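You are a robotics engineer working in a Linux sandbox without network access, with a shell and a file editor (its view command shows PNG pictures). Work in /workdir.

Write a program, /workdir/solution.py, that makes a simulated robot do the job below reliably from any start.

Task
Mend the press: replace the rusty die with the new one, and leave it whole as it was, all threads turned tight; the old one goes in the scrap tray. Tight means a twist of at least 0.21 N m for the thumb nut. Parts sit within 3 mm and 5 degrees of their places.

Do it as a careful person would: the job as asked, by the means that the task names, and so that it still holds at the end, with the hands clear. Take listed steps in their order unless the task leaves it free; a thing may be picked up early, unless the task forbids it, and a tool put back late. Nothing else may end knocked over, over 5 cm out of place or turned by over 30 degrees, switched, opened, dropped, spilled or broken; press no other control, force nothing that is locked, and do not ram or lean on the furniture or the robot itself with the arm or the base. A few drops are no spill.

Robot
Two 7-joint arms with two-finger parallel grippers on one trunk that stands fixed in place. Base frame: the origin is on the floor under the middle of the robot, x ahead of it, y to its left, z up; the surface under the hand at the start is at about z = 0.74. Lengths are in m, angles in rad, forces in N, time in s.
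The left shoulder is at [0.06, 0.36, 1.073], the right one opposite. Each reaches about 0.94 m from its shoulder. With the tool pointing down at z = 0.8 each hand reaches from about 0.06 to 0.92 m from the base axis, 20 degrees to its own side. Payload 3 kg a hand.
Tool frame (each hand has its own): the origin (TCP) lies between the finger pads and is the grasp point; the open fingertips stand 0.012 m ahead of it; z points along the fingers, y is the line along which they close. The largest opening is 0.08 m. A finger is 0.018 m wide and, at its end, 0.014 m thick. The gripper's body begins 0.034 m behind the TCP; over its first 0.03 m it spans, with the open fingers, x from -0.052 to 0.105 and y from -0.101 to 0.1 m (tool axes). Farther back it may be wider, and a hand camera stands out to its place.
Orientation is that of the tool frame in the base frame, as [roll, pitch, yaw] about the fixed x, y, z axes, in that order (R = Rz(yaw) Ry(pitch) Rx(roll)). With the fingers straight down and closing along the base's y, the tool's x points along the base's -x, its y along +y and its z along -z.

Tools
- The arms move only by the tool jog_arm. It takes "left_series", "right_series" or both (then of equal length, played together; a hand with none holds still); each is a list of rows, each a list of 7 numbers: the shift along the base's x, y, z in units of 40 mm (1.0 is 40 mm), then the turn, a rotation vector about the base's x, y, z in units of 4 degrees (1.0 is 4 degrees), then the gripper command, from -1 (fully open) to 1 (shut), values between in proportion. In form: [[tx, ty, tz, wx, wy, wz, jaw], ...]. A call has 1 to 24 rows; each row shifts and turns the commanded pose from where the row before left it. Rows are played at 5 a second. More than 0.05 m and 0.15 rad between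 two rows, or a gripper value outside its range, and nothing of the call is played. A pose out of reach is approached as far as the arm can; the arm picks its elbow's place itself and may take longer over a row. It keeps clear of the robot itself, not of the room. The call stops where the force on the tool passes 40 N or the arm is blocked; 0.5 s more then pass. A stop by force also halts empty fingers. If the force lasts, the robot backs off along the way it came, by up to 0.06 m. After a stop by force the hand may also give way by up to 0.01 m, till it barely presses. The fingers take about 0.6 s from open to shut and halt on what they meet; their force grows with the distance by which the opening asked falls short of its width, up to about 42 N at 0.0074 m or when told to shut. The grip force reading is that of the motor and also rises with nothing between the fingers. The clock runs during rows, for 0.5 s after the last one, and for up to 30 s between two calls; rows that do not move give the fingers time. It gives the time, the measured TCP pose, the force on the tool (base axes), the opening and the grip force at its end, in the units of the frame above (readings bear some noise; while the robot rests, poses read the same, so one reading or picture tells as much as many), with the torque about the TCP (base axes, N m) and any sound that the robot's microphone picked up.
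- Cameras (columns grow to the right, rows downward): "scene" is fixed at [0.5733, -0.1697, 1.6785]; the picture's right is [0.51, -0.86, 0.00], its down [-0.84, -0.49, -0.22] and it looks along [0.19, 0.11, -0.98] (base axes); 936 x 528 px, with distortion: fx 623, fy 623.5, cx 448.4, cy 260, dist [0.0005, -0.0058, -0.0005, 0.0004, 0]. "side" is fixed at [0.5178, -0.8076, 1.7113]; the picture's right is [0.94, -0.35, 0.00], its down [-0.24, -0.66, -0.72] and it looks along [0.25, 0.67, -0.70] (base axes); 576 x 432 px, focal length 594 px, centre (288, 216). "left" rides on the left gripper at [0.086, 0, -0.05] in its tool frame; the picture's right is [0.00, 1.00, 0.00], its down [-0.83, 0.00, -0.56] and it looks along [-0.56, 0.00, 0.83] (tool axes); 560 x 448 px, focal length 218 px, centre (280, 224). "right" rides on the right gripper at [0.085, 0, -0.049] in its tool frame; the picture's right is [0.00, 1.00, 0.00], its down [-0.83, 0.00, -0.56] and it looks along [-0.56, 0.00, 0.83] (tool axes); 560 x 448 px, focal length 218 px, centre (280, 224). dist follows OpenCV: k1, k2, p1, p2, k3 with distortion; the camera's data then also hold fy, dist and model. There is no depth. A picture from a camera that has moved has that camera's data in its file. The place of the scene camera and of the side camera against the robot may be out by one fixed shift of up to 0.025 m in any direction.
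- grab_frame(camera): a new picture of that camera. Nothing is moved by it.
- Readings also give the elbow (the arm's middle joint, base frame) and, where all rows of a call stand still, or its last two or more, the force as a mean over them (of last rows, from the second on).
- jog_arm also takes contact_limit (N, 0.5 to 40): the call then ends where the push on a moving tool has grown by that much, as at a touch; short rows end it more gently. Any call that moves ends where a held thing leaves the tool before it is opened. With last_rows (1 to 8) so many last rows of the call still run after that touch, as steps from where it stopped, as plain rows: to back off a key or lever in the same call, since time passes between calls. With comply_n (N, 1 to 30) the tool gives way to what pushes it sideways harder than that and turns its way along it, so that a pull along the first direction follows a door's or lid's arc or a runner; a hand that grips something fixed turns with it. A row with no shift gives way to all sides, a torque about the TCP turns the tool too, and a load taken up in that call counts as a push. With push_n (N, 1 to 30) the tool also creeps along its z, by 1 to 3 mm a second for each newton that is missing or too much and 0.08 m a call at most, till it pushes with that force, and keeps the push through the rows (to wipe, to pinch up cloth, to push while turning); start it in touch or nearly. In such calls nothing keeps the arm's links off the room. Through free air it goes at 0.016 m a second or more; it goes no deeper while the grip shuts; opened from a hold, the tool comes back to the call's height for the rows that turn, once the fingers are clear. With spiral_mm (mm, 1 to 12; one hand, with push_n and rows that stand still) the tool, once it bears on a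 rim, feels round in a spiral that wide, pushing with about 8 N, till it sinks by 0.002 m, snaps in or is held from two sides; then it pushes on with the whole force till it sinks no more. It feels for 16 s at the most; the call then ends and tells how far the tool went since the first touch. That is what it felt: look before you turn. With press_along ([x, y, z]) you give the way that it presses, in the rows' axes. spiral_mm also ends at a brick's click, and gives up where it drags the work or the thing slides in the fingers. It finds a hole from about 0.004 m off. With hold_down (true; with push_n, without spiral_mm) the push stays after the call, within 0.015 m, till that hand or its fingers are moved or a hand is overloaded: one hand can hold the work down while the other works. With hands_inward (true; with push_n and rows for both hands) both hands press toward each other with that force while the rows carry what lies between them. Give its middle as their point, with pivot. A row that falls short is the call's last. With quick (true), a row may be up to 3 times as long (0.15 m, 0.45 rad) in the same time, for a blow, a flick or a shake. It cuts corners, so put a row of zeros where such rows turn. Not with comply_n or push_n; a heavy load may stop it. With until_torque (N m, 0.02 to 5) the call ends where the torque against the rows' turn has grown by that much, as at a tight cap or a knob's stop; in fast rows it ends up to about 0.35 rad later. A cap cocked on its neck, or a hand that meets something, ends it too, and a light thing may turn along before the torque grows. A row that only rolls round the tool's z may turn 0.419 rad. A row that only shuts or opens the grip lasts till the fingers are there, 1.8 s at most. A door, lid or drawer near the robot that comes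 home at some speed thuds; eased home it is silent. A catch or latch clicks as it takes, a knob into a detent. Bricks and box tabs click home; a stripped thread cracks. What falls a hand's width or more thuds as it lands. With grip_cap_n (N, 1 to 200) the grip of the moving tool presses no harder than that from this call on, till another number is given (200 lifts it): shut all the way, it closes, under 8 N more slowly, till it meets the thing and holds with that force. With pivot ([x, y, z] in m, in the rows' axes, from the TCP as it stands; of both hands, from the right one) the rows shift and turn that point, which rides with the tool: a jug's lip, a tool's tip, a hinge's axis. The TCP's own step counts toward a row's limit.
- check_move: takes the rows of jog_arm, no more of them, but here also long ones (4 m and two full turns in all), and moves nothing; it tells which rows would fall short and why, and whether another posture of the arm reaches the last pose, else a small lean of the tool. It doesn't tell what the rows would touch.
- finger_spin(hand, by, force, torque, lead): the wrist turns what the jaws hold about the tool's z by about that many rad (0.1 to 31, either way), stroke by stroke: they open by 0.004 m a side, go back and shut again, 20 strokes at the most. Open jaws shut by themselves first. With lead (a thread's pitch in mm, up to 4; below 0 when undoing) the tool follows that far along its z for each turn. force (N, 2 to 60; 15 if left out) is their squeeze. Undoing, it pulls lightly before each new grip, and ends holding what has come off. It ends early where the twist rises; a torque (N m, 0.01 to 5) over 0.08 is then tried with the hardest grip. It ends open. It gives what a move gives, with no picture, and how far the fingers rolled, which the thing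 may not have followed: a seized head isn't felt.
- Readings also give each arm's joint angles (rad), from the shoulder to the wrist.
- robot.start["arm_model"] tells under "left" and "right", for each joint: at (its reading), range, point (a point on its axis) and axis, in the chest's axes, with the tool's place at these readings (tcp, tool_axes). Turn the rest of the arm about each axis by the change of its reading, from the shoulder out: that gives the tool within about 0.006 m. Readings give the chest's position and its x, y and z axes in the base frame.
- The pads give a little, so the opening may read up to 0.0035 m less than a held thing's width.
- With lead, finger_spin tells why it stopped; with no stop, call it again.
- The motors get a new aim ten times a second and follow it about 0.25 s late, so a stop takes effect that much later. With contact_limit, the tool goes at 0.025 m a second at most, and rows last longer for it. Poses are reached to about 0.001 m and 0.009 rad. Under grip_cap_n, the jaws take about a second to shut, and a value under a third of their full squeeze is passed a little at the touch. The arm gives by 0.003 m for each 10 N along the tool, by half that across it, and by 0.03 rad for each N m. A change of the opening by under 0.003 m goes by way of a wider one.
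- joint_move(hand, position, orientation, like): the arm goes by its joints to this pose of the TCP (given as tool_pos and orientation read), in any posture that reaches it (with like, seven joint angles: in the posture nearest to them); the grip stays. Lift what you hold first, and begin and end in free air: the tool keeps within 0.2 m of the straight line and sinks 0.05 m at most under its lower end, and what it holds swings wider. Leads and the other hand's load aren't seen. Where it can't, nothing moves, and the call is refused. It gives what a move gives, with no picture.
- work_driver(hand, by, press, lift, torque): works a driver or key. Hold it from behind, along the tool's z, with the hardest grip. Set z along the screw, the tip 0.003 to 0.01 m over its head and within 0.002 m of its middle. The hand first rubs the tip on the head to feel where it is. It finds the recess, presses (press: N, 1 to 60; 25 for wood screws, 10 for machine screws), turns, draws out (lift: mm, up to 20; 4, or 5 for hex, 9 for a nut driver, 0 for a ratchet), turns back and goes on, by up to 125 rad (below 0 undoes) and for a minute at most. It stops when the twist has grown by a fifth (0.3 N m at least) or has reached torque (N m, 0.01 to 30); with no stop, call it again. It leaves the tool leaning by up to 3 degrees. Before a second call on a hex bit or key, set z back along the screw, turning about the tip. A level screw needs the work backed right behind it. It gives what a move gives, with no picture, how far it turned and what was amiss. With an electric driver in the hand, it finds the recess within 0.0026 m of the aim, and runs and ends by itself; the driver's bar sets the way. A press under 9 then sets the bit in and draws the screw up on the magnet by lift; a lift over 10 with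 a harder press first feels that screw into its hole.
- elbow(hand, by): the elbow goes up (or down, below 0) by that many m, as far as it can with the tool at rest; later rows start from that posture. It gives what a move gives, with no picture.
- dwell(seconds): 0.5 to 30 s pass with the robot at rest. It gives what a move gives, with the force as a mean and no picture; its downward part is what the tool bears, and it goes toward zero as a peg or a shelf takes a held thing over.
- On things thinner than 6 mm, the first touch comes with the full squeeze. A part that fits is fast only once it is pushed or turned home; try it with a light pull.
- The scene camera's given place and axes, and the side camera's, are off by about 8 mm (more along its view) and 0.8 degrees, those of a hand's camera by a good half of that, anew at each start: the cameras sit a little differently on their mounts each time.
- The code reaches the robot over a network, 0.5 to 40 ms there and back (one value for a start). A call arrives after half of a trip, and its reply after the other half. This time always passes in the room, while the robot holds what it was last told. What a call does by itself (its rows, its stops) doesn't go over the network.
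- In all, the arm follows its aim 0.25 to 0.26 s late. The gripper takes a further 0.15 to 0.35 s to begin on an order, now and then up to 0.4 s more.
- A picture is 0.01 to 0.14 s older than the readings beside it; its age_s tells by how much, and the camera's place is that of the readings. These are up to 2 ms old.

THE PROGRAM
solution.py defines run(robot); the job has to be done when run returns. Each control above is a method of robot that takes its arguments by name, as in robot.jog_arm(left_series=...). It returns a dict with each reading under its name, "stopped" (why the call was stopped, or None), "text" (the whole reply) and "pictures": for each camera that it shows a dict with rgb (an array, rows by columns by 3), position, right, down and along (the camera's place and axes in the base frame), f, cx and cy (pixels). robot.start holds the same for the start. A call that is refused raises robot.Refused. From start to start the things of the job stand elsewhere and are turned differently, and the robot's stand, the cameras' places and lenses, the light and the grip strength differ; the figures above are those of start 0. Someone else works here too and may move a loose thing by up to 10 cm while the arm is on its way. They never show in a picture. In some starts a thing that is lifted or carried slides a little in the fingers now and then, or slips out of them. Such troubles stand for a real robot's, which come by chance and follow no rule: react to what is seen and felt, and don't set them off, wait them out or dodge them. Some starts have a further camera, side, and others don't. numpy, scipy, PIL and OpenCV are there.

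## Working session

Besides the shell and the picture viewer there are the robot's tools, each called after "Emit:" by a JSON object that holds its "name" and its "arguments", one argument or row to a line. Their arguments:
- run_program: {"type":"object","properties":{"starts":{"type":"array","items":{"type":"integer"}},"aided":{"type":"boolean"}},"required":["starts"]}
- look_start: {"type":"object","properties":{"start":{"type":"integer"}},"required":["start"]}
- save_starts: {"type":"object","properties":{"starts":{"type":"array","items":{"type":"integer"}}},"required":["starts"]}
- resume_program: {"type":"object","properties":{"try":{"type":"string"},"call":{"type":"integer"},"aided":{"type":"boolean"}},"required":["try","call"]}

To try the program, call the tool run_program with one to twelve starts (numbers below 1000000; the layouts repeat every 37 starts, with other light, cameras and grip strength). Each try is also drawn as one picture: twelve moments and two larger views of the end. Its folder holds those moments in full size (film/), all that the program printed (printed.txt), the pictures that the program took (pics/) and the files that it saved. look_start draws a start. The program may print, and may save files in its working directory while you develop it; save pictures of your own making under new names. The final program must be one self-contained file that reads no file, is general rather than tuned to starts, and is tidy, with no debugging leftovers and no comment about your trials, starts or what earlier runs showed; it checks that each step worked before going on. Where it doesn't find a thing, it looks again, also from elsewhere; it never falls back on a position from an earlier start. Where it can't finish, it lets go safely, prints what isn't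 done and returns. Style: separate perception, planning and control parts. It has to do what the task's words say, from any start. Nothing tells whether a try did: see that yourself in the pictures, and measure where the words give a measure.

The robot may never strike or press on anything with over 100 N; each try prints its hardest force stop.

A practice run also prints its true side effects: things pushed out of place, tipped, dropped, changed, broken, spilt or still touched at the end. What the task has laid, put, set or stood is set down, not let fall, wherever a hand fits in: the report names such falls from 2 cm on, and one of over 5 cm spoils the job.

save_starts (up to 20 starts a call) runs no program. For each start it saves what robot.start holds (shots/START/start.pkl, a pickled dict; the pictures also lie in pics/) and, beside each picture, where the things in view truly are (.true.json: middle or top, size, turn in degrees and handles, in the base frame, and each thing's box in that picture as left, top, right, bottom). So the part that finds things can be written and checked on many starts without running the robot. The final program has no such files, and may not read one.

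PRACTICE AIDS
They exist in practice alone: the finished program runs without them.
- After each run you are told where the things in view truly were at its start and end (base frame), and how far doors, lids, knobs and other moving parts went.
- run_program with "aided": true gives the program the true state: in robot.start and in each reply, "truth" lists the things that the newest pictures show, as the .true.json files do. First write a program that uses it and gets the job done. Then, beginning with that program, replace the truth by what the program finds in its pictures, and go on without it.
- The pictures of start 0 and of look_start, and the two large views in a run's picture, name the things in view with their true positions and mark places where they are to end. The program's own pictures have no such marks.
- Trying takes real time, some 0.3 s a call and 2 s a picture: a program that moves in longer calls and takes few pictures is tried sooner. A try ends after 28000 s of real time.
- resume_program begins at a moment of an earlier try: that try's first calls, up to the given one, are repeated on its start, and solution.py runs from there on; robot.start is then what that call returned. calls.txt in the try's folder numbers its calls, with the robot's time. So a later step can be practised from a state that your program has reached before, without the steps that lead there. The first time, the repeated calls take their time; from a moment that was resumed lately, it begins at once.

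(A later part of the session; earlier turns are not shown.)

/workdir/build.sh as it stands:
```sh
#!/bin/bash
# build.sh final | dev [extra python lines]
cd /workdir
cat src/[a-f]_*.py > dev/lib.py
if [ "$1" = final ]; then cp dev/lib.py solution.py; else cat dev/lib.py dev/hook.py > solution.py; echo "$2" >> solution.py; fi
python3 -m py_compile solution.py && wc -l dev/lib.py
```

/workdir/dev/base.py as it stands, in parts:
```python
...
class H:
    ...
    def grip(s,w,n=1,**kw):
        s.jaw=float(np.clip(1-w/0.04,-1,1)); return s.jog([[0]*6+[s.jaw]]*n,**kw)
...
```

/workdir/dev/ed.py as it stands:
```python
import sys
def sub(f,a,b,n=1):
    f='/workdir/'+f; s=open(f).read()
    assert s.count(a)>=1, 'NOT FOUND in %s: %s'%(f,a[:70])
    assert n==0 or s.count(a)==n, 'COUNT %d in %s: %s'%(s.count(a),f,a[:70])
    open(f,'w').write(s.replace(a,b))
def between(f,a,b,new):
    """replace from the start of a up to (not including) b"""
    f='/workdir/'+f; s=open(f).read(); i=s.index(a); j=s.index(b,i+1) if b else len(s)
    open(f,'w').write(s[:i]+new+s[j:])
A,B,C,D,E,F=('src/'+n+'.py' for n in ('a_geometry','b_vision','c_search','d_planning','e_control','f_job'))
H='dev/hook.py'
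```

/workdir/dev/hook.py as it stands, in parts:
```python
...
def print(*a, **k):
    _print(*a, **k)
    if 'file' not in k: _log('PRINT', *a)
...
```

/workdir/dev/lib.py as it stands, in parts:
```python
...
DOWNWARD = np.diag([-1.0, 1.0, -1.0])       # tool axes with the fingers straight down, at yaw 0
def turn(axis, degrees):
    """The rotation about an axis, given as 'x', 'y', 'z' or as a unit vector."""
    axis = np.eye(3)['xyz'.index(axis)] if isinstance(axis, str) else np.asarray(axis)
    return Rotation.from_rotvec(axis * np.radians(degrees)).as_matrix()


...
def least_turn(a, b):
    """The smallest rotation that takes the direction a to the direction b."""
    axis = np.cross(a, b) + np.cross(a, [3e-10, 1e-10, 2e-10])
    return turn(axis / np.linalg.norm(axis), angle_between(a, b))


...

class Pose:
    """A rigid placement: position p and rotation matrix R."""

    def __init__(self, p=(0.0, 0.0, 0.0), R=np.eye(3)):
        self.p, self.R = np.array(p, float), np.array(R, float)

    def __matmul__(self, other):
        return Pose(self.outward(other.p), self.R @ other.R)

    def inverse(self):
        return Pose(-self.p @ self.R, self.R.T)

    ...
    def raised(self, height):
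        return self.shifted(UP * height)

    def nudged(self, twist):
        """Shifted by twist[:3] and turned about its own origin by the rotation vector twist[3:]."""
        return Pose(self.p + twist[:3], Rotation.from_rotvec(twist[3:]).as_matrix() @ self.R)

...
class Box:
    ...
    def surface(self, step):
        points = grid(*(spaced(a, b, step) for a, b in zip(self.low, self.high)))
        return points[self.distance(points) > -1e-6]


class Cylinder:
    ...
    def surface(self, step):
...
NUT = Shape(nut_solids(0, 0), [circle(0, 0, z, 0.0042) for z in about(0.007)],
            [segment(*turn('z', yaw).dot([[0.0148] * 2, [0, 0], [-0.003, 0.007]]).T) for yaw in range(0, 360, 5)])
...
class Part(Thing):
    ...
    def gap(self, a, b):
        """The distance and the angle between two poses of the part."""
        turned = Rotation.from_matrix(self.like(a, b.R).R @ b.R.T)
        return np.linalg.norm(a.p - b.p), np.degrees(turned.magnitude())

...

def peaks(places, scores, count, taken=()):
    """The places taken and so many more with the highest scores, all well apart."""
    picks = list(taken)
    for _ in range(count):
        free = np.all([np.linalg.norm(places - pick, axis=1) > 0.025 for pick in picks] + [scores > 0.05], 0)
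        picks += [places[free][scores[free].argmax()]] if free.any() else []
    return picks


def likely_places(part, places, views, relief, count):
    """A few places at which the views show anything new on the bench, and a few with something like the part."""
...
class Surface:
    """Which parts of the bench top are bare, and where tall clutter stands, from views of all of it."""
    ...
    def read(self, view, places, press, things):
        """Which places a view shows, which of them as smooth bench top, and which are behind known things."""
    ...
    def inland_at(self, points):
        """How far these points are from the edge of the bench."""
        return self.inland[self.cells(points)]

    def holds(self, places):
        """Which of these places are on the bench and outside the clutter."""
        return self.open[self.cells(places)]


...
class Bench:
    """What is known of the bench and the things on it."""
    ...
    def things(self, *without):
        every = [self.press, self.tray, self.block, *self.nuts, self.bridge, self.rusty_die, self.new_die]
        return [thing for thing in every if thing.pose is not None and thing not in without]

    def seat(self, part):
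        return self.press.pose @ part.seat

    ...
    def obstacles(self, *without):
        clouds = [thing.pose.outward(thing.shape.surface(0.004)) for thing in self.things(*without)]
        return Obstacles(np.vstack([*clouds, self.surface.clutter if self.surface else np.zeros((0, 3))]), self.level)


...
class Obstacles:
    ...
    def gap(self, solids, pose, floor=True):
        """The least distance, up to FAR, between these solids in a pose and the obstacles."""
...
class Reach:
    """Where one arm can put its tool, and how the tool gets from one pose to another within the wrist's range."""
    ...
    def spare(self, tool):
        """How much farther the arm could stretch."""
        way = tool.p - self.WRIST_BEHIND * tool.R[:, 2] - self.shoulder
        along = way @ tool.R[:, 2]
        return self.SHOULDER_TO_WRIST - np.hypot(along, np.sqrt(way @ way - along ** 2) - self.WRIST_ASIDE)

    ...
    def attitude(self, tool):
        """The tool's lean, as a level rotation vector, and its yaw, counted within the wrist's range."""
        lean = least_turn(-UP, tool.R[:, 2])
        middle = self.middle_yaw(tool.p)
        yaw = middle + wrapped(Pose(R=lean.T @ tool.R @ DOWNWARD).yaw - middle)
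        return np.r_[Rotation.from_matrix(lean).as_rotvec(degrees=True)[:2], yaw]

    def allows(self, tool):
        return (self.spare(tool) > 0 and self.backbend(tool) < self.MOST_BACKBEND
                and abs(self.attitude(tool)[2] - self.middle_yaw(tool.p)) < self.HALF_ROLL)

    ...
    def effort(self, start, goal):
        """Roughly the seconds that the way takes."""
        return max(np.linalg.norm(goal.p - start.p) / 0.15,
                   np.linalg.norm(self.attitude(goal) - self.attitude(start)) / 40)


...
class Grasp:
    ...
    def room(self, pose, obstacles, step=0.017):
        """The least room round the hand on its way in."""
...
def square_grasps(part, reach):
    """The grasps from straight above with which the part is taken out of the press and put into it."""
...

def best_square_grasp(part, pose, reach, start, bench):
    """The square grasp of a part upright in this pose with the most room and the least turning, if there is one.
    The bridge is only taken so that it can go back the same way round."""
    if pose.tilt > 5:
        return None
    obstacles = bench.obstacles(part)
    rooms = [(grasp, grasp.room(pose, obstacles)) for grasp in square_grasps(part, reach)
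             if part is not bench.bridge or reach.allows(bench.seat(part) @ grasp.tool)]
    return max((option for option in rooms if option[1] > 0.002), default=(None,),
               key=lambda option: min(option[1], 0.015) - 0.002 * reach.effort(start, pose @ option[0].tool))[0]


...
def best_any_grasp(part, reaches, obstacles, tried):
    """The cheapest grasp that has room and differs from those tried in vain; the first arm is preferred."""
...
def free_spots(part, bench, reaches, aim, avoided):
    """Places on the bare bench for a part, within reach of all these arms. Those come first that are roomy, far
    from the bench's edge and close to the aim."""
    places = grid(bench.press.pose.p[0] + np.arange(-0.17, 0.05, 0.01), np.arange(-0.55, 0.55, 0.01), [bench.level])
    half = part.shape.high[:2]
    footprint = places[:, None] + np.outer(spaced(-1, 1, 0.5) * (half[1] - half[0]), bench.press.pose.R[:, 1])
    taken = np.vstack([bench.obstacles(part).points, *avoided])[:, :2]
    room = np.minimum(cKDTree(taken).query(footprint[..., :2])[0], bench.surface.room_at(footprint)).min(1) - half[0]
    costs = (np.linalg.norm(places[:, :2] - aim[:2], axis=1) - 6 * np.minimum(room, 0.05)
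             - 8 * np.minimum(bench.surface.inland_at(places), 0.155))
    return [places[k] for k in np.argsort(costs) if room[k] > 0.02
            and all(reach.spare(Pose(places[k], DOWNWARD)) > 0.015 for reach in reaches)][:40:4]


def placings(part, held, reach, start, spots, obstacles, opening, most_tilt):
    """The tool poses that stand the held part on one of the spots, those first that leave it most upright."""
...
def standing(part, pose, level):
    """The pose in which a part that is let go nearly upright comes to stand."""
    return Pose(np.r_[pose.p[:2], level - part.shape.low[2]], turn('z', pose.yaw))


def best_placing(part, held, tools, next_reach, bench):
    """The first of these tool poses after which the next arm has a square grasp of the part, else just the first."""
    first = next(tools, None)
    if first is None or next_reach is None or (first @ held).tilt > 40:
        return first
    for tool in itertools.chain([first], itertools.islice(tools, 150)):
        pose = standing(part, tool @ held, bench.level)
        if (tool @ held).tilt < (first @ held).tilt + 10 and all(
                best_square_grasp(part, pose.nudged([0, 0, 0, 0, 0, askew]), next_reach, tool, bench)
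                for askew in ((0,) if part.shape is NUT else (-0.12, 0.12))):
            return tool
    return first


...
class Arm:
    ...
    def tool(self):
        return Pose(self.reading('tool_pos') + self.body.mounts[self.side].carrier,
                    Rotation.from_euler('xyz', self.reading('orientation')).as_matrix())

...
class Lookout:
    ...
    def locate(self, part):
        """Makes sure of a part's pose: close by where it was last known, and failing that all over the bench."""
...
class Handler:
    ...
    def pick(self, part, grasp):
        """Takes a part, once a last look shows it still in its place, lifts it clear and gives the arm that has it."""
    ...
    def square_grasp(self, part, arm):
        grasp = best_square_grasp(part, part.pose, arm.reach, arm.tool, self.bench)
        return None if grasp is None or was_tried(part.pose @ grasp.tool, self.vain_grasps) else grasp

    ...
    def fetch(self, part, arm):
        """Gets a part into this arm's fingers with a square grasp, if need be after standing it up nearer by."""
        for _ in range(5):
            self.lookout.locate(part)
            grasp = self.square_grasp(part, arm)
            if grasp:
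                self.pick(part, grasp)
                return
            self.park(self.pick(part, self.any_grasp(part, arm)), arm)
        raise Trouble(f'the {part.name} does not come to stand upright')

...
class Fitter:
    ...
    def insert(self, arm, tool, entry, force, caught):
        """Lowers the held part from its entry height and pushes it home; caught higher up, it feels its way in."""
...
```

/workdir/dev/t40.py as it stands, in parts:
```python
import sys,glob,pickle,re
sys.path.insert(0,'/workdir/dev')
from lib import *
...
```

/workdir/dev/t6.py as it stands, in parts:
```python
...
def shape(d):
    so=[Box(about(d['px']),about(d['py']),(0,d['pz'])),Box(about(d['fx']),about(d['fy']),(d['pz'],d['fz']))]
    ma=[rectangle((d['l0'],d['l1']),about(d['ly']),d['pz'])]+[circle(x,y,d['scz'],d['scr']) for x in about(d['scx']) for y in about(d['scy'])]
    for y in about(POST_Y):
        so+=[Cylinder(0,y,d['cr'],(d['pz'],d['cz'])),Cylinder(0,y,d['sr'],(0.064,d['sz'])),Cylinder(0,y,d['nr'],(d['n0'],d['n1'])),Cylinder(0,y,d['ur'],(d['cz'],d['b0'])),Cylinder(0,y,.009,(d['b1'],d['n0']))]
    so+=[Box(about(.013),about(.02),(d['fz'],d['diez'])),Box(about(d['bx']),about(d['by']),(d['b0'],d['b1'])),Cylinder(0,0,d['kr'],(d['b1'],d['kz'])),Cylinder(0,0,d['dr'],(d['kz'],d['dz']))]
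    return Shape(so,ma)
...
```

```bash
cd /workdir && cat > dev/t50.py <<'E'
from util import *
def bench_from(f):
    st=pickle.load(open(f,'rb')); b=Bench(); b.level=st['level']
    b.surface=Surface.__new__(Surface); b.surface.__dict__.update(st['surface'])
    for t in [b.press,b.tray,b.block,*b.nuts,b.bridge,b.rusty_die,b.new_die]:
        if t.name in st['things']: p,R,t.sure=st['things'][t.name]; t.pose=Pose(p,R)
    return b
if __name__=='__main__':
    b=bench_from('runs/051_start1036/state0168.pkl'); die=b.new_die
    for t in b.things(): print(t.name,t.pose.p,round(t.pose.yaw))
    R,L=Reach('right'),Reach('left')
    die.pose=Pose((0.8205,-0.478,b.level+0.0135),turn('z',-35.5))
    start=R.home
    for it in range(3):
        ob=b.obstacles(die)
        print('square rooms',[(round(R.attitude(die.pose@g.tool)[2]),round(g.room(die.pose,ob),4),round(R.spare(die.pose@g.tool),3)) for g in square_grasps(die,R)])
        g=best_any_grasp(die,[R,L],ob,[]); tool=die.pose@g.tool; print('any',g.grip.width,R.attitude(tool))
        held=tool.inverse()@die.pose; keep=die.pose; die.pose=None
        spots=free_spots(die,b,[R,R],tool.p,[]); print(np.array(spots)[:,:2].round(2).tolist())
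        tl=list(itertools.islice(placings(die,held,R,tool.raised(0.03),spots,b.obstacles(),g.grip.width+0.012,180),400))
        ok=[[bool(best_square_grasp(die,standing(die,t@held,b.level).nudged([0,0,0,0,0,a]),R,t,b)) for a in (-0.12,0,0.12)] for t in tl]
        print(len(tl),[(k,o) for k,o in enumerate(ok) if o[0] and o[2]][:6])
        t=best_placing(die,held,iter(tl),R,b); die.pose=standing(die,t@held,b.level); print('placed',die.pose.p,die.pose.yaw)
E
python3 dev/t50.py
```

```text
press [ 0.768  -0.1156  0.7402] 0
scrap tray [0.827  0.1548 0.7402] 0
kitting block [ 0.8184 -0.3662  0.7402] 0
right thumb nut [ 0.6987 -0.2895  0.7472] -91
left thumb nut [0.6989 0.0708 0.7472] -62
bridge [ 0.7098 -0.4297  0.7732] 0
rusty die [0.8274 0.1538 0.7577] -40
new die [ 0.8375 -0.2175  0.7577] -35
square rooms [(-125, -1.0, np.float64(0.023)), (55, np.float64(0.0008), np.float64(0.027))]
any 0.04 [  0.    0.  144.5]
[[0.82, -0.48], [0.82, -0.5], [0.8, -0.5], [0.82, -0.52], [0.8, -0.53], [0.79, -0.49], [0.8, -0.55], [0.79, -0.53], [0.78, -0.55], [0.78, -0.47]]
400 [(2, [True, True, True]), (3, [True, True, True]), (6, [True, True, True]), (7, [True, True, True]), (8, [True, True, True]), (9, [True, True, True])]
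placed [ 0.818  -0.48    0.7537] -55.500000000000036
square rooms [(214, -1.0, np.float64(0.024)), (34, np.float64(0.0171), np.float64(0.03))]
any 0.026 [ 0.   0.  34.5]
[[0.82, -0.48], [0.82, -0.5], [0.8, -0.5], [0.82, -0.52], [0.8, -0.53], [0.79, -0.49], [0.8, -0.55], [0.79, -0.53], [0.78, -0.55], [0.78, -0.47]]
400 [(0, [True, True, True]), (1, [True, True, True]), (2, [True, True, True]), (3, [True, True, True]), (4, [True, True, True]), (5, [True, True, True])]
placed [ 0.818  -0.48    0.7537] -55.50000000000001
square rooms [(214, -1.0, np.float64(0.024)), (35, np.float64(0.0171), np.float64(0.03))]
any 0.026 [ 0.   0.  34.5]
[[0.82, -0.48], [0.82, -0.5], [0.8, -0.5], [0.82, -0.52], [0.8, -0.53], [0.79, -0.49], [0.8, -0.55], [0.79, -0.53], [0.78, -0.55], [0.78, -0.47]]
400 [(0, [True, True, True]), (1, [True, True, True]), (2, [True, True, True]), (3, [True, True, True]), (4, [True, True, True]), (5, [True, True, True])]
placed [ 0.818  -0.48    0.7537] -55.5
```

```bash
cd /workdir && cat > dev/t51.py <<'E'
from t50 import *
b=bench_from('runs/051_start1036/state0168.pkl'); die=b.new_die; R=Reach('right'); ob=b.obstacles(die)
print('yaw      ',list(range(-50,-19,2)))
for p in ((0.818,-0.48),(0.8205,-0.478),(0.816,-0.478),(0.818,-0.483)):
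    print(p,[round(1000*max(g.room(Pose((*p,b.level+0.0135),turn('z',y)),ob) for g in square_grasps(die,R)),1).__float__() for y in range(-50,-19,2)])
E
python3 dev/t51.py
```

```text
yaw       [-50, -48, -46, -44, -42, -40, -38, -36, -34, -32, -30, -28, -26, -24, -22, -20]
(0.818, -0.48) [11.0, 7.9, 4.8, 2.8, 0.4, -0.9, -0.8, -0.3, 0.4, 1.0, 1.5, 1.8, 2.0, 2.0, 1.8, 1.5]
(0.8205, -0.478) [14.1, 11.1, 7.8, 5.2, 3.0, 1.6, 0.5, 0.6, 1.4, 2.1, 2.6, 3.1, 3.4, 3.5, 3.4, 3.2]
(0.816, -0.478) [10.1, 6.9, 4.0, 0.7, -0.8, -1.9, -2.6, -2.6, -2.4, -1.8, -1.3, -0.9, -0.7, -0.6, -0.8, -1.1]
(0.818, -0.483) [9.8, 6.8, 4.6, 2.1, 0.8, 0.7, 0.7, 1.5, 2.1, 2.6, 3.0, 3.2, 3.3, 3.2, 2.9, 2.5]
```

```bash
cd /workdir && cp dev/lib.py dev/lib_v2.py && python3 - <<'E'
import sys
sys.path.insert(0,'/workdir/dev')
from ed import *
sub(D,'''def best_square_grasp(part, pose, reach, start, bench):
    """The square grasp of a part upright in this pose with the most room and the least turning, if there is one.
    The bridge is only taken so that it can go back the same way round."""
    if pose.tilt > 5:
        return None
    obstacles = bench.obstacles(part)
    rooms = [(grasp, grasp.room(pose, obstacles)) for grasp in square_grasps(part, reach)
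             if part is not bench.bridge or reach.allows(bench.seat(part) @ grasp.tool)]
    return max((option for option in rooms if option[1] > 0.002), default=(None,),
               key=lambda option: min(option[1], 0.015) - 0.002 * reach.effort(start, pose @ option[0].tool))[0]
''','''def square_options(part, pose, reach, bench):
    """The square grasps that are possible with a part upright in this pose, each with the room that it has.
    The bridge is only taken so that it can go back the same way round."""
    obstacles = bench.obstacles(part)
    options = [(grasp, grasp.room(pose, obstacles)) for grasp in square_grasps(part, reach)
               if pose.tilt <= 5 and (part is not bench.bridge or reach.allows(bench.seat(part) @ grasp.tool))]
    return [(grasp, room) for grasp, room in options if room > 0.002]


def best_square_grasp(part, reach, start, bench):
    """The square grasp of a part with the most room and the least turning, if there is one."""
    return max(square_options(part, part.pose, reach, bench), default=(None,),
               key=lambda option: min(option[1], 0.015) - 0.002 * reach.effort(start, part.pose @ option[0].tool))[0]


def square_room(part, pose, reach, bench):
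    """The room that a square grasp is sure to have, even if the part comes to stand a little askew of this pose."""
    least = np.inf
    for askew in (0,) if part.shape is NUT else (0, -0.12, 0.12):
        options = square_options(part, pose.nudged([0, 0, 0, 0, 0, askew]), reach, bench)
        if not options:
            return 0.0
        least = min(least, max(room for _, room in options))
    return least
''')
sub(D,'''    """The first of these tool poses after which the next arm has a square grasp of the part, else just the first."""
    first = next(tools, None)
    if first is None or next_reach is None or (first @ held).tilt > 40:
        return first
    for tool in itertools.chain([first], itertools.islice(tools, 150)):
        pose = standing(part, tool @ held, bench.level)
        if (tool @ held).tilt < (first @ held).tilt + 10 and all(
                best_square_grasp(part, pose.nudged([0, 0, 0, 0, 0, askew]), next_reach, tool, bench)
                for askew in ((0,) if part.shape is NUT else (-0.12, 0.12))):
            return tool
    return first
''','''    """The first of these tool poses that leaves the next arm ample room for a square grasp, else the roomiest."""
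    first = next(tools, None)
    if first is None or next_reach is None or (first @ held).tilt > 40:
        return first
    best, most = first, 0.0
    for tool in itertools.chain([first], itertools.islice(tools, 150)):
        if (tool @ held).tilt < (first @ held).tilt + 10:
            room = square_room(part, standing(part, tool @ held, bench.level), next_reach, bench)
            if room > 0.005:
                return tool
            if room > most:
                best, most = tool, room
    return best
''')
sub(F,"best_square_grasp(part, part.pose, arm.reach, arm.tool, self.bench)","best_square_grasp(part, arm.reach, arm.tool, self.bench)")
sub(F,'''        for _ in range(5):
            self.lookout.locate(part)
            grasp = self.square_grasp(part, arm)
            if grasp:
                self.pick(part, grasp)
                return
''','''        for attempt in range(5):
            self.lookout.locate(part)
            grasp = self.square_grasp(part, arm)
            if grasp:
                self.pick(part, grasp)
                return
            if attempt and part.pose.tilt < 5:
                self.taken_spots.append(part.pose.p)
''')
E
cat src/[a-f]_*.py > dev/lib.py; awk 'length>120{print FILENAME": "FNR}' src/*.py; grep -n "best_square_grasp" src/*.py dev/hook.py
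cat > dev/t52.py <<'E'
# planner-only: how many regrasps until a square grasp exists, old vs new
import sys,glob,pickle,time,importlib,re,multiprocessing as mp,numpy as np,cv2
sys.path.insert(0,'/workdir/dev'); cv2.setNumThreads(1)
L=importlib.import_module(sys.argv[1]); NEW=hasattr(L,'square_room')
def bench_from(f):
    st=pickle.load(open(f,'rb')); b=L.Bench(); b.level=st['level']
    b.surface=L.Surface.__new__(L.Surface); b.surface.__dict__.update(st['surface'])
    for t in [b.press,b.tray,b.block,*b.nuts,b.bridge,b.rusty_die,b.new_die]:
        if t.name in st['things']: p,R,t.sure=st['things'][t.name]; t.pose=L.Pose(p,R)
    return b
def states():
    out={}
    for r in sorted(glob.glob('runs/0[3-5]*_start*')):
        try: log=open(r+'/log.txt').read()
        except OSError: continue
        m=re.search(r"\[(\d+) \d+s\] ===== put_back \['new die'\]",log)
        if m and 'survey' in log:
            f=f'{r}/state{int(m[1]):04d}.pkl'; st=pickle.load(open(f,'rb'))
            if 'inland' in st['surface'] and len(st['things'])>=7: out[int(r.split('start')[1])%37]=f
    return out
def one(job):
    k,f,seed=job; rng=np.random.default_rng(seed); b=bench_from(f); die=b.new_die
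    RS=[L.Reach('right'),L.Reach('left')]; RS.sort(key=lambda r:np.linalg.norm(b.press.pose.p-r.shoulder)); R=RS[0]
    sq=lambda:(L.best_square_grasp(die,R,R.home,b) if NEW else L.best_square_grasp(die,die.pose,R,R.home,b))
    ob=b.obstacles(die)
    for _ in range(3000):
        Rr=L.turn('z',rng.uniform(-180,180))@die.rests[rng.choice([0,0,1])]
        p=np.array([rng.uniform(0.64,0.89),b.press.pose.p[1]+rng.uniform(-0.4,0.25),b.level]); p[2]-=(die.shape.surface(0.003)@Rr[2]).min()
        die.pose=L.Pose(p,Rr)
        if b.surface.holds(p) and ob.gap(die.shape.solids,die.pose,floor=False)>0.003 and not sq(): break
    taken=[]; t0=time.time(); worst=0
    for n in range(12):
        if sq(): return k,seed,n,worst
        if NEW and n%5 and die.pose.tilt<5: taken.append(die.pose.p)
        g=L.best_any_grasp(die,RS,b.obstacles(die),[])
        if g is None: return k,seed,-1-n,worst
        tool=die.pose@g.tool; held=g.tool.inverse(); die.pose=None; t0=time.time()
        spots=L.free_spots(die,b,[g.reach,R],tool.p,taken)
        t=L.best_placing(die,held,L.placings(die,held,g.reach,tool.raised(0.03),spots,b.obstacles(),g.grip.width+0.012,180),R,b)
        worst=max(worst,time.time()-t0)
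        if t is None: return k,seed,-50,worst
        pose=t@held
        if pose.tilt<44: pose=L.standing(die,pose,b.level)
        else:
            ax=np.abs(pose.R[2]).argmax(); Rr=L.least_turn(pose.R[:,ax]*np.sign(pose.R[2,ax]),L.UP)@pose.R
            pose=L.Pose(np.r_[pose.p[:2],b.level-(die.shape.surface(0.003)@Rr[2]).min()],Rr)
        die.pose=pose.nudged(np.r_[rng.normal(0,0.001,2),0,0,0,rng.normal(0,0.015)])
    return k,seed,12,worst
if __name__=='__main__':
    S=states(); jobs=[(k,f,100*k+s) for k,f in sorted(S.items()) for s in range(int(sys.argv[2]))]
    with mp.Pool(2) as p: r=p.map(one,jobs,1)
    import collections; print(len(S),'layouts',sorted(collections.Counter(x[2] for x in r).items()),'slowest %.1f'%max(x[3] for x in r)); print([x[:3] for x in r if x[2]>3 or x[2]<-1])
E
export OMP_NUM_THREADS=1 OPENBLAS_NUM_THREADS=1; time timeout 270 python3 dev/t52.py lib_v2 6; time timeout 290 python3 dev/t52.py lib 6
```

```text
src/d_planning.py:251:def best_square_grasp(part, reach, start, bench):
src/f_job.py:284:        grasp = best_square_grasp(part, arm.reach, arm.tool, self.bench)
37 layouts [(-1, 10), (1, 201), (2, 8), (3, 1), (12, 2)] slowest 0.3
[(5, 503, 12), (26, 2602, 12)]
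37 layouts [(-1, 10), (1, 201), (2, 8), (3, 1), (12, 2)] slowest 0.4
[(5, 503, 12), (26, 2602, 12)]
real	0m51.789s
user	1m40.585s
sys	0m0.327s

real	0m50.613s
user	1m39.266s
sys	0m0.275s
```

```bash
cd /workdir && sed -e 's/^        pose=t@held$/        pose=t@held; print(n,"grip",g.grip.width,g.reach.side,g.reach.attitude(tool).round(),"from",(tool@held).p.round(3),round((tool@held).tilt),"to",pose.p.round(3),"tilt",round(pose.tilt),"yaw",round(pose.yaw),g.reach.attitude(t).round(),"spots",len(spots))/' dev/t52.py | sed '/^if __name__/,$d' > dev/t53.py && cat >> dev/t53.py <<'E'
S=states()
for a in sys.argv[2:]:
    seed=int(a); k=seed//100; b=bench_from(S[k]); print(S[k],[(t.name[:9],t.pose.p[:2].round(2).tolist()) for t in b.things()]); print(one((k,S[k],seed)))
E
python3 dev/t53.py lib 503 2602 | cut -c1-260 | grep -v '^[6-9] \|^1[01] '
```

```text
runs/047_start1004/state0177.pkl [('press', [0.77, -0.07]), ('scrap tra', [0.83, 0.2]), ('kitting b', [0.82, -0.32]), ('right thu', [0.7, -0.23]), ('left thum', [0.7, 0.08]), ('bridge', [0.71, -0.37]), ('rusty die', [0.83, 0.2]), ('new die', [0.86, 0.0])]
0 grip 0.04 right [-8. -9. 51.] from [ 0.885 -0.415  0.753] 90 to [ 0.818 -0.44   0.761] tilt 62 yaw 63 [ 22. -18.  51.] spots 10
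1 grip 0.04 right [-12.   9.  54.] from [ 0.818 -0.442  0.753] 90 to [ 0.818 -0.44   0.759] tilt 47 yaw 54 [ 23. -17.  54.] spots 10
2 grip 0.04 right [-12.   9.  53.] from [ 0.818 -0.44   0.753] 90 to [ 0.818 -0.44   0.759] tilt 47 yaw 53 [ 22. -17.  53.] spots 10
3 grip 0.04 right [-12.   9.  53.] from [ 0.816 -0.44   0.753] 90 to [ 0.818 -0.44   0.759] tilt 47 yaw 53 [ 22. -17.  53.] spots 10
4 grip 0.04 right [-12.   9.  53.] from [ 0.816 -0.44   0.753] 90 to [ 0.818 -0.44   0.759] tilt 47 yaw 53 [ 22. -17.  53.] spots 10
5 grip 0.04 right [-12.   9.  54.] from [ 0.818 -0.44   0.753] 90 to [ 0.818 -0.44   0.759] tilt 47 yaw 54 [ 23. -17.  54.] spots 10
(5, 503, 12, 0.036646127700805664)
runs/040_start174/state0182.pkl [('press', [0.77, -0.02]), ('scrap tra', [0.83, 0.26]), ('kitting b', [0.82, -0.27]), ('right thu', [0.7, -0.18]), ('left thum', [0.71, 0.15]), ('bridge', [0.63, -0.04]), ('rusty die', [0.83, 0.26]), ('new die', [0.67, 0.03])]
0 grip 0.04 right [ 2. -5. 25.] from [ 0.861 -0.393  0.753] 90 to [ 0.818 -0.39   0.757] tilt 67 yaw 25 [ 12. -25.  25.] spots 10
1 grip 0.04 right [-4.  9. 25.] from [ 0.818 -0.39   0.753] 90 to [ 0.818 -0.39   0.759] tilt 52 yaw 25 [ 12. -25.  25.] spots 10
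2 grip 0.04 right [-4.  9. 25.] from [ 0.819 -0.389  0.753] 90 to [ 0.818 -0.39   0.759] tilt 52 yaw 25 [ 12. -25.  25.] spots 10
3 grip 0.04 right [-4.  9. 26.] from [ 0.819 -0.391  0.753] 90 to [ 0.818 -0.39   0.759] tilt 52 yaw 26 [ 12. -25.  26.] spots 10
4 grip 0.04 right [-4.  9. 26.] from [ 0.817 -0.389  0.753] 90 to [ 0.818 -0.39   0.759] tilt 52 yaw 26 [ 12. -25.  26.] spots 10
5 grip 0.04 right [-4.  9. 27.] from [ 0.818 -0.39   0.753] 90 to [ 0.818 -0.39   0.759] tilt 52 yaw 27 [ 12. -25.  27.] spots 10
(26, 2602, 12, 0.03730893135070801)
```

```bash
cd /workdir && grep -n "def peaks" -B2 -A9 src/*.py | head -30; python3 - <<'E'
import sys
sys.path.insert(0,'/workdir/dev')
from ed import *
peaks='''def peaks(places, scores, count, taken=()):
    """The places taken and so many more with the highest scores, all well apart."""
    picks = list(taken)
    for _ in range(count):
        free = np.all([np.linalg.norm(places - pick, axis=1) > 0.025 for pick in picks] + [scores > 0.05], 0)
        picks += [places[free][scores[free].argmax()]] if free.any() else []
    return picks


'''
sub(C,peaks,'')
sub(A,'class Pose:\n',peaks+'class Pose:\n')
sub(D,'''    costs = (np.linalg.norm(places[:, :2] - aim[:2], axis=1) - 6 * np.minimum(room, 0.05)
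             - 8 * np.minimum(bench.surface.inland_at(places), 0.155))
    return [places[k] for k in np.argsort(costs) if room[k] > 0.02
            and all(reach.spare(Pose(places[k], DOWNWARD)) > 0.015 for reach in reaches)][:40:4]
''','''    spare = np.array([min(reach.spare(Pose(place, DOWNWARD)) for reach in reaches) for place in places])
    merits = (2 - np.linalg.norm(places[:, :2] - aim[:2], axis=1) + 6 * np.minimum(room, 0.05)
              + 8 * np.minimum(bench.surface.inland_at(places), 0.155))
    return peaks(places, merits * (room > 0.02) * (spare > 0.015), 10)
''')
sub(F,'''        for attempt in range(5):
            self.lookout.locate(part)
''','''        tilt = np.inf
        for _ in range(5):
            self.lookout.locate(part)
''')
sub(F,'''            if attempt and part.pose.tilt < 5:
                self.taken_spots.append(part.pose.p)
''','''            if part.pose.tilt > tilt - 20:      # setting it down here has brought it no nearer to that
                self.taken_spots.append(part.pose.p)
            tilt = part.pose.tilt
''')
E
cat src/[a-f]_*.py > dev/lib.py; awk 'length>120{print FILENAME": "FNR}' src/*.py
python3 - <<'E'
s=open('/workdir/dev/t52.py').read()
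s=s.replace("""def states():
    out={}""","""KIND=sys.argv[3] if len(sys.argv)>3 and not sys.argv[3].isdigit() else 'die'
STAGE={'die':r"put_back \\['new die'\\]",'nut':r"fasten \\['right thumb nut'\\]",'bridge':r"put_back \\['bridge'\\]"}[KIND]
def states():
    out={}""")
s=s.replace("""re.search(r"\\[(\\d+) \\d+s\\] ===== put_back \\['new die'\\]",log)""","""re.search(r"\\[(\\d+) \\d+s\\] ===== "+STAGE,log)""")
s=s.replace("die=b.new_die\n","die={'die':b.new_die,'nut':b.nuts[0],'bridge':b.bridge}[KIND]\n")
s=s.replace("b.press.pose.p-r.shoulder","b.seat(die).p-r.shoulder")
s=s.replace("rng.choice([0,0,1])","rng.choice({'die':[0,1,1,2,3],'nut':[0,1,2,2],'bridge':[0,1,3]}[KIND])")
s=s.replace("taken=[]; t0","tilt=np.inf; taken=[]; t0")
s=s.replace("        if NEW and n%5 and die.pose.tilt<5: taken.append(die.pose.p)\n","        if NEW and n%5 and die.pose.tilt>tilt-20: taken.append(die.pose.p)\n        tilt=die.pose.tilt\n")
s=s.replace("if pose.tilt<44:","if pose.tilt<{'die':43,'nut':50,'bridge':22}[KIND]:")
s=s.replace("        else:\n            ax=","        elif KIND=='bridge':\n            up=pose.R[2]; ups=[L.turn('y',a)[2] for a in (72,-72,106,-106)]; u=max(ups,key=lambda u:u@up); Rr=L.least_turn(pose.R@u,L.UP)@pose.R\n            pose=L.Pose(np.r_[pose.p[:2],b.level-(die.shape.surface(0.003)@Rr[2]).min()],Rr)\n        elif KIND=='nut':\n            a=pose.R[:,2]; to=-L.UP if pose.tilt>115 else np.r_[a[:2],0]; Rr=L.least_turn(a,to)@pose.R\n            pose=L.Pose(np.r_[pose.p[:2],b.level-(die.shape.surface(0.003)@Rr[2]).min()],Rr)\n        else:\n            ax=")
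open('/workdir/dev/t52.py','w').write(s)
E
export OMP_NUM_THREADS=1 OPENBLAS_NUM_THREADS=1; time timeout 280 python3 dev/t52.py lib_v2 12 die; time timeout 280 python3 dev/t52.py lib 12 die
```

```text
src/c_search.py-173-
src/c_search.py-174-
src/c_search.py:175:def peaks(places, scores, count, taken=()):
src/c_search.py-176-    """The places taken and so many more with the highest scores, all well apart."""
src/c_search.py-177-    picks = list(taken)
src/c_search.py-178-    for _ in range(count):
src/c_search.py-179-        free = np.all([np.linalg.norm(places - pick, axis=1) > 0.025 for pick in picks] + [scores > 0.05], 0)
src/c_search.py-180-        picks += [places[free][scores[free].argmax()]] if free.any() else []
src/c_search.py-181-    return picks
src/c_search.py-182-
src/c_search.py-183-
src/c_search.py-184-def likely_places(part, places, views, relief, count):
37 layouts [(-1, 22), (1, 276), (2, 131), (3, 4), (4, 1), (5, 2), (6, 1), (8, 1), (12, 6)] slowest 0.8
[(0, 5, 12), (0, 10, 6), (2, 208, 5), (5, 501, 12), (10, 1004, 4), (10, 1010, 12), (15, 1502, 12), (16, 1606, 12), (25, 2503, 8), (29, 2902, 12), (31, 3108, 5)]
37 layouts [(-1, 22), (1, 277), (2, 132), (3, 10), (4, 2), (5, 1)] slowest 0.4
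[(2, 208, 4), (25, 2503, 5), (31, 3108, 4)]
real	2m43.082s
user	5m22.070s
sys	0m0.556s

real	2m40.481s
user	5m16.665s
sys	0m0.688s
```

```bash
cd /workdir && export OMP_NUM_THREADS=1 OPENBLAS_NUM_THREADS=1; (time timeout 280 python3 dev/t52.py lib 4 bridge) 2>&1 | grep -v '^$\|user\|sys'; (time timeout 280 python3 dev/t52.py lib_v2 4 bridge) 2>&1 | grep -v '^$\|user\|sys'
```

```text
37 layouts [(-1, 9), (1, 80), (2, 54), (3, 5)] slowest 0.4
[]
real	0m50.507s
37 layouts [(-1, 9), (1, 80), (2, 53), (3, 5), (12, 1)] slowest 0.3
[(12, 1201, 12)]
real	0m46.766s
```

```bash
cd /workdir && export OMP_NUM_THREADS=1 OPENBLAS_NUM_THREADS=1; (time timeout 560 python3 dev/t52.py lib 4 nut) 2>&1 | grep -v '^$\|user\|sys'
```

```text
37 layouts [(-1, 21), (1, 47), (2, 76), (3, 4)] slowest 0.4
[]
real	3m21.470s
```

```bash
cd /workdir && ./build.sh dev "STRESS=0.4"
```

```text
2149 dev/lib.py
```

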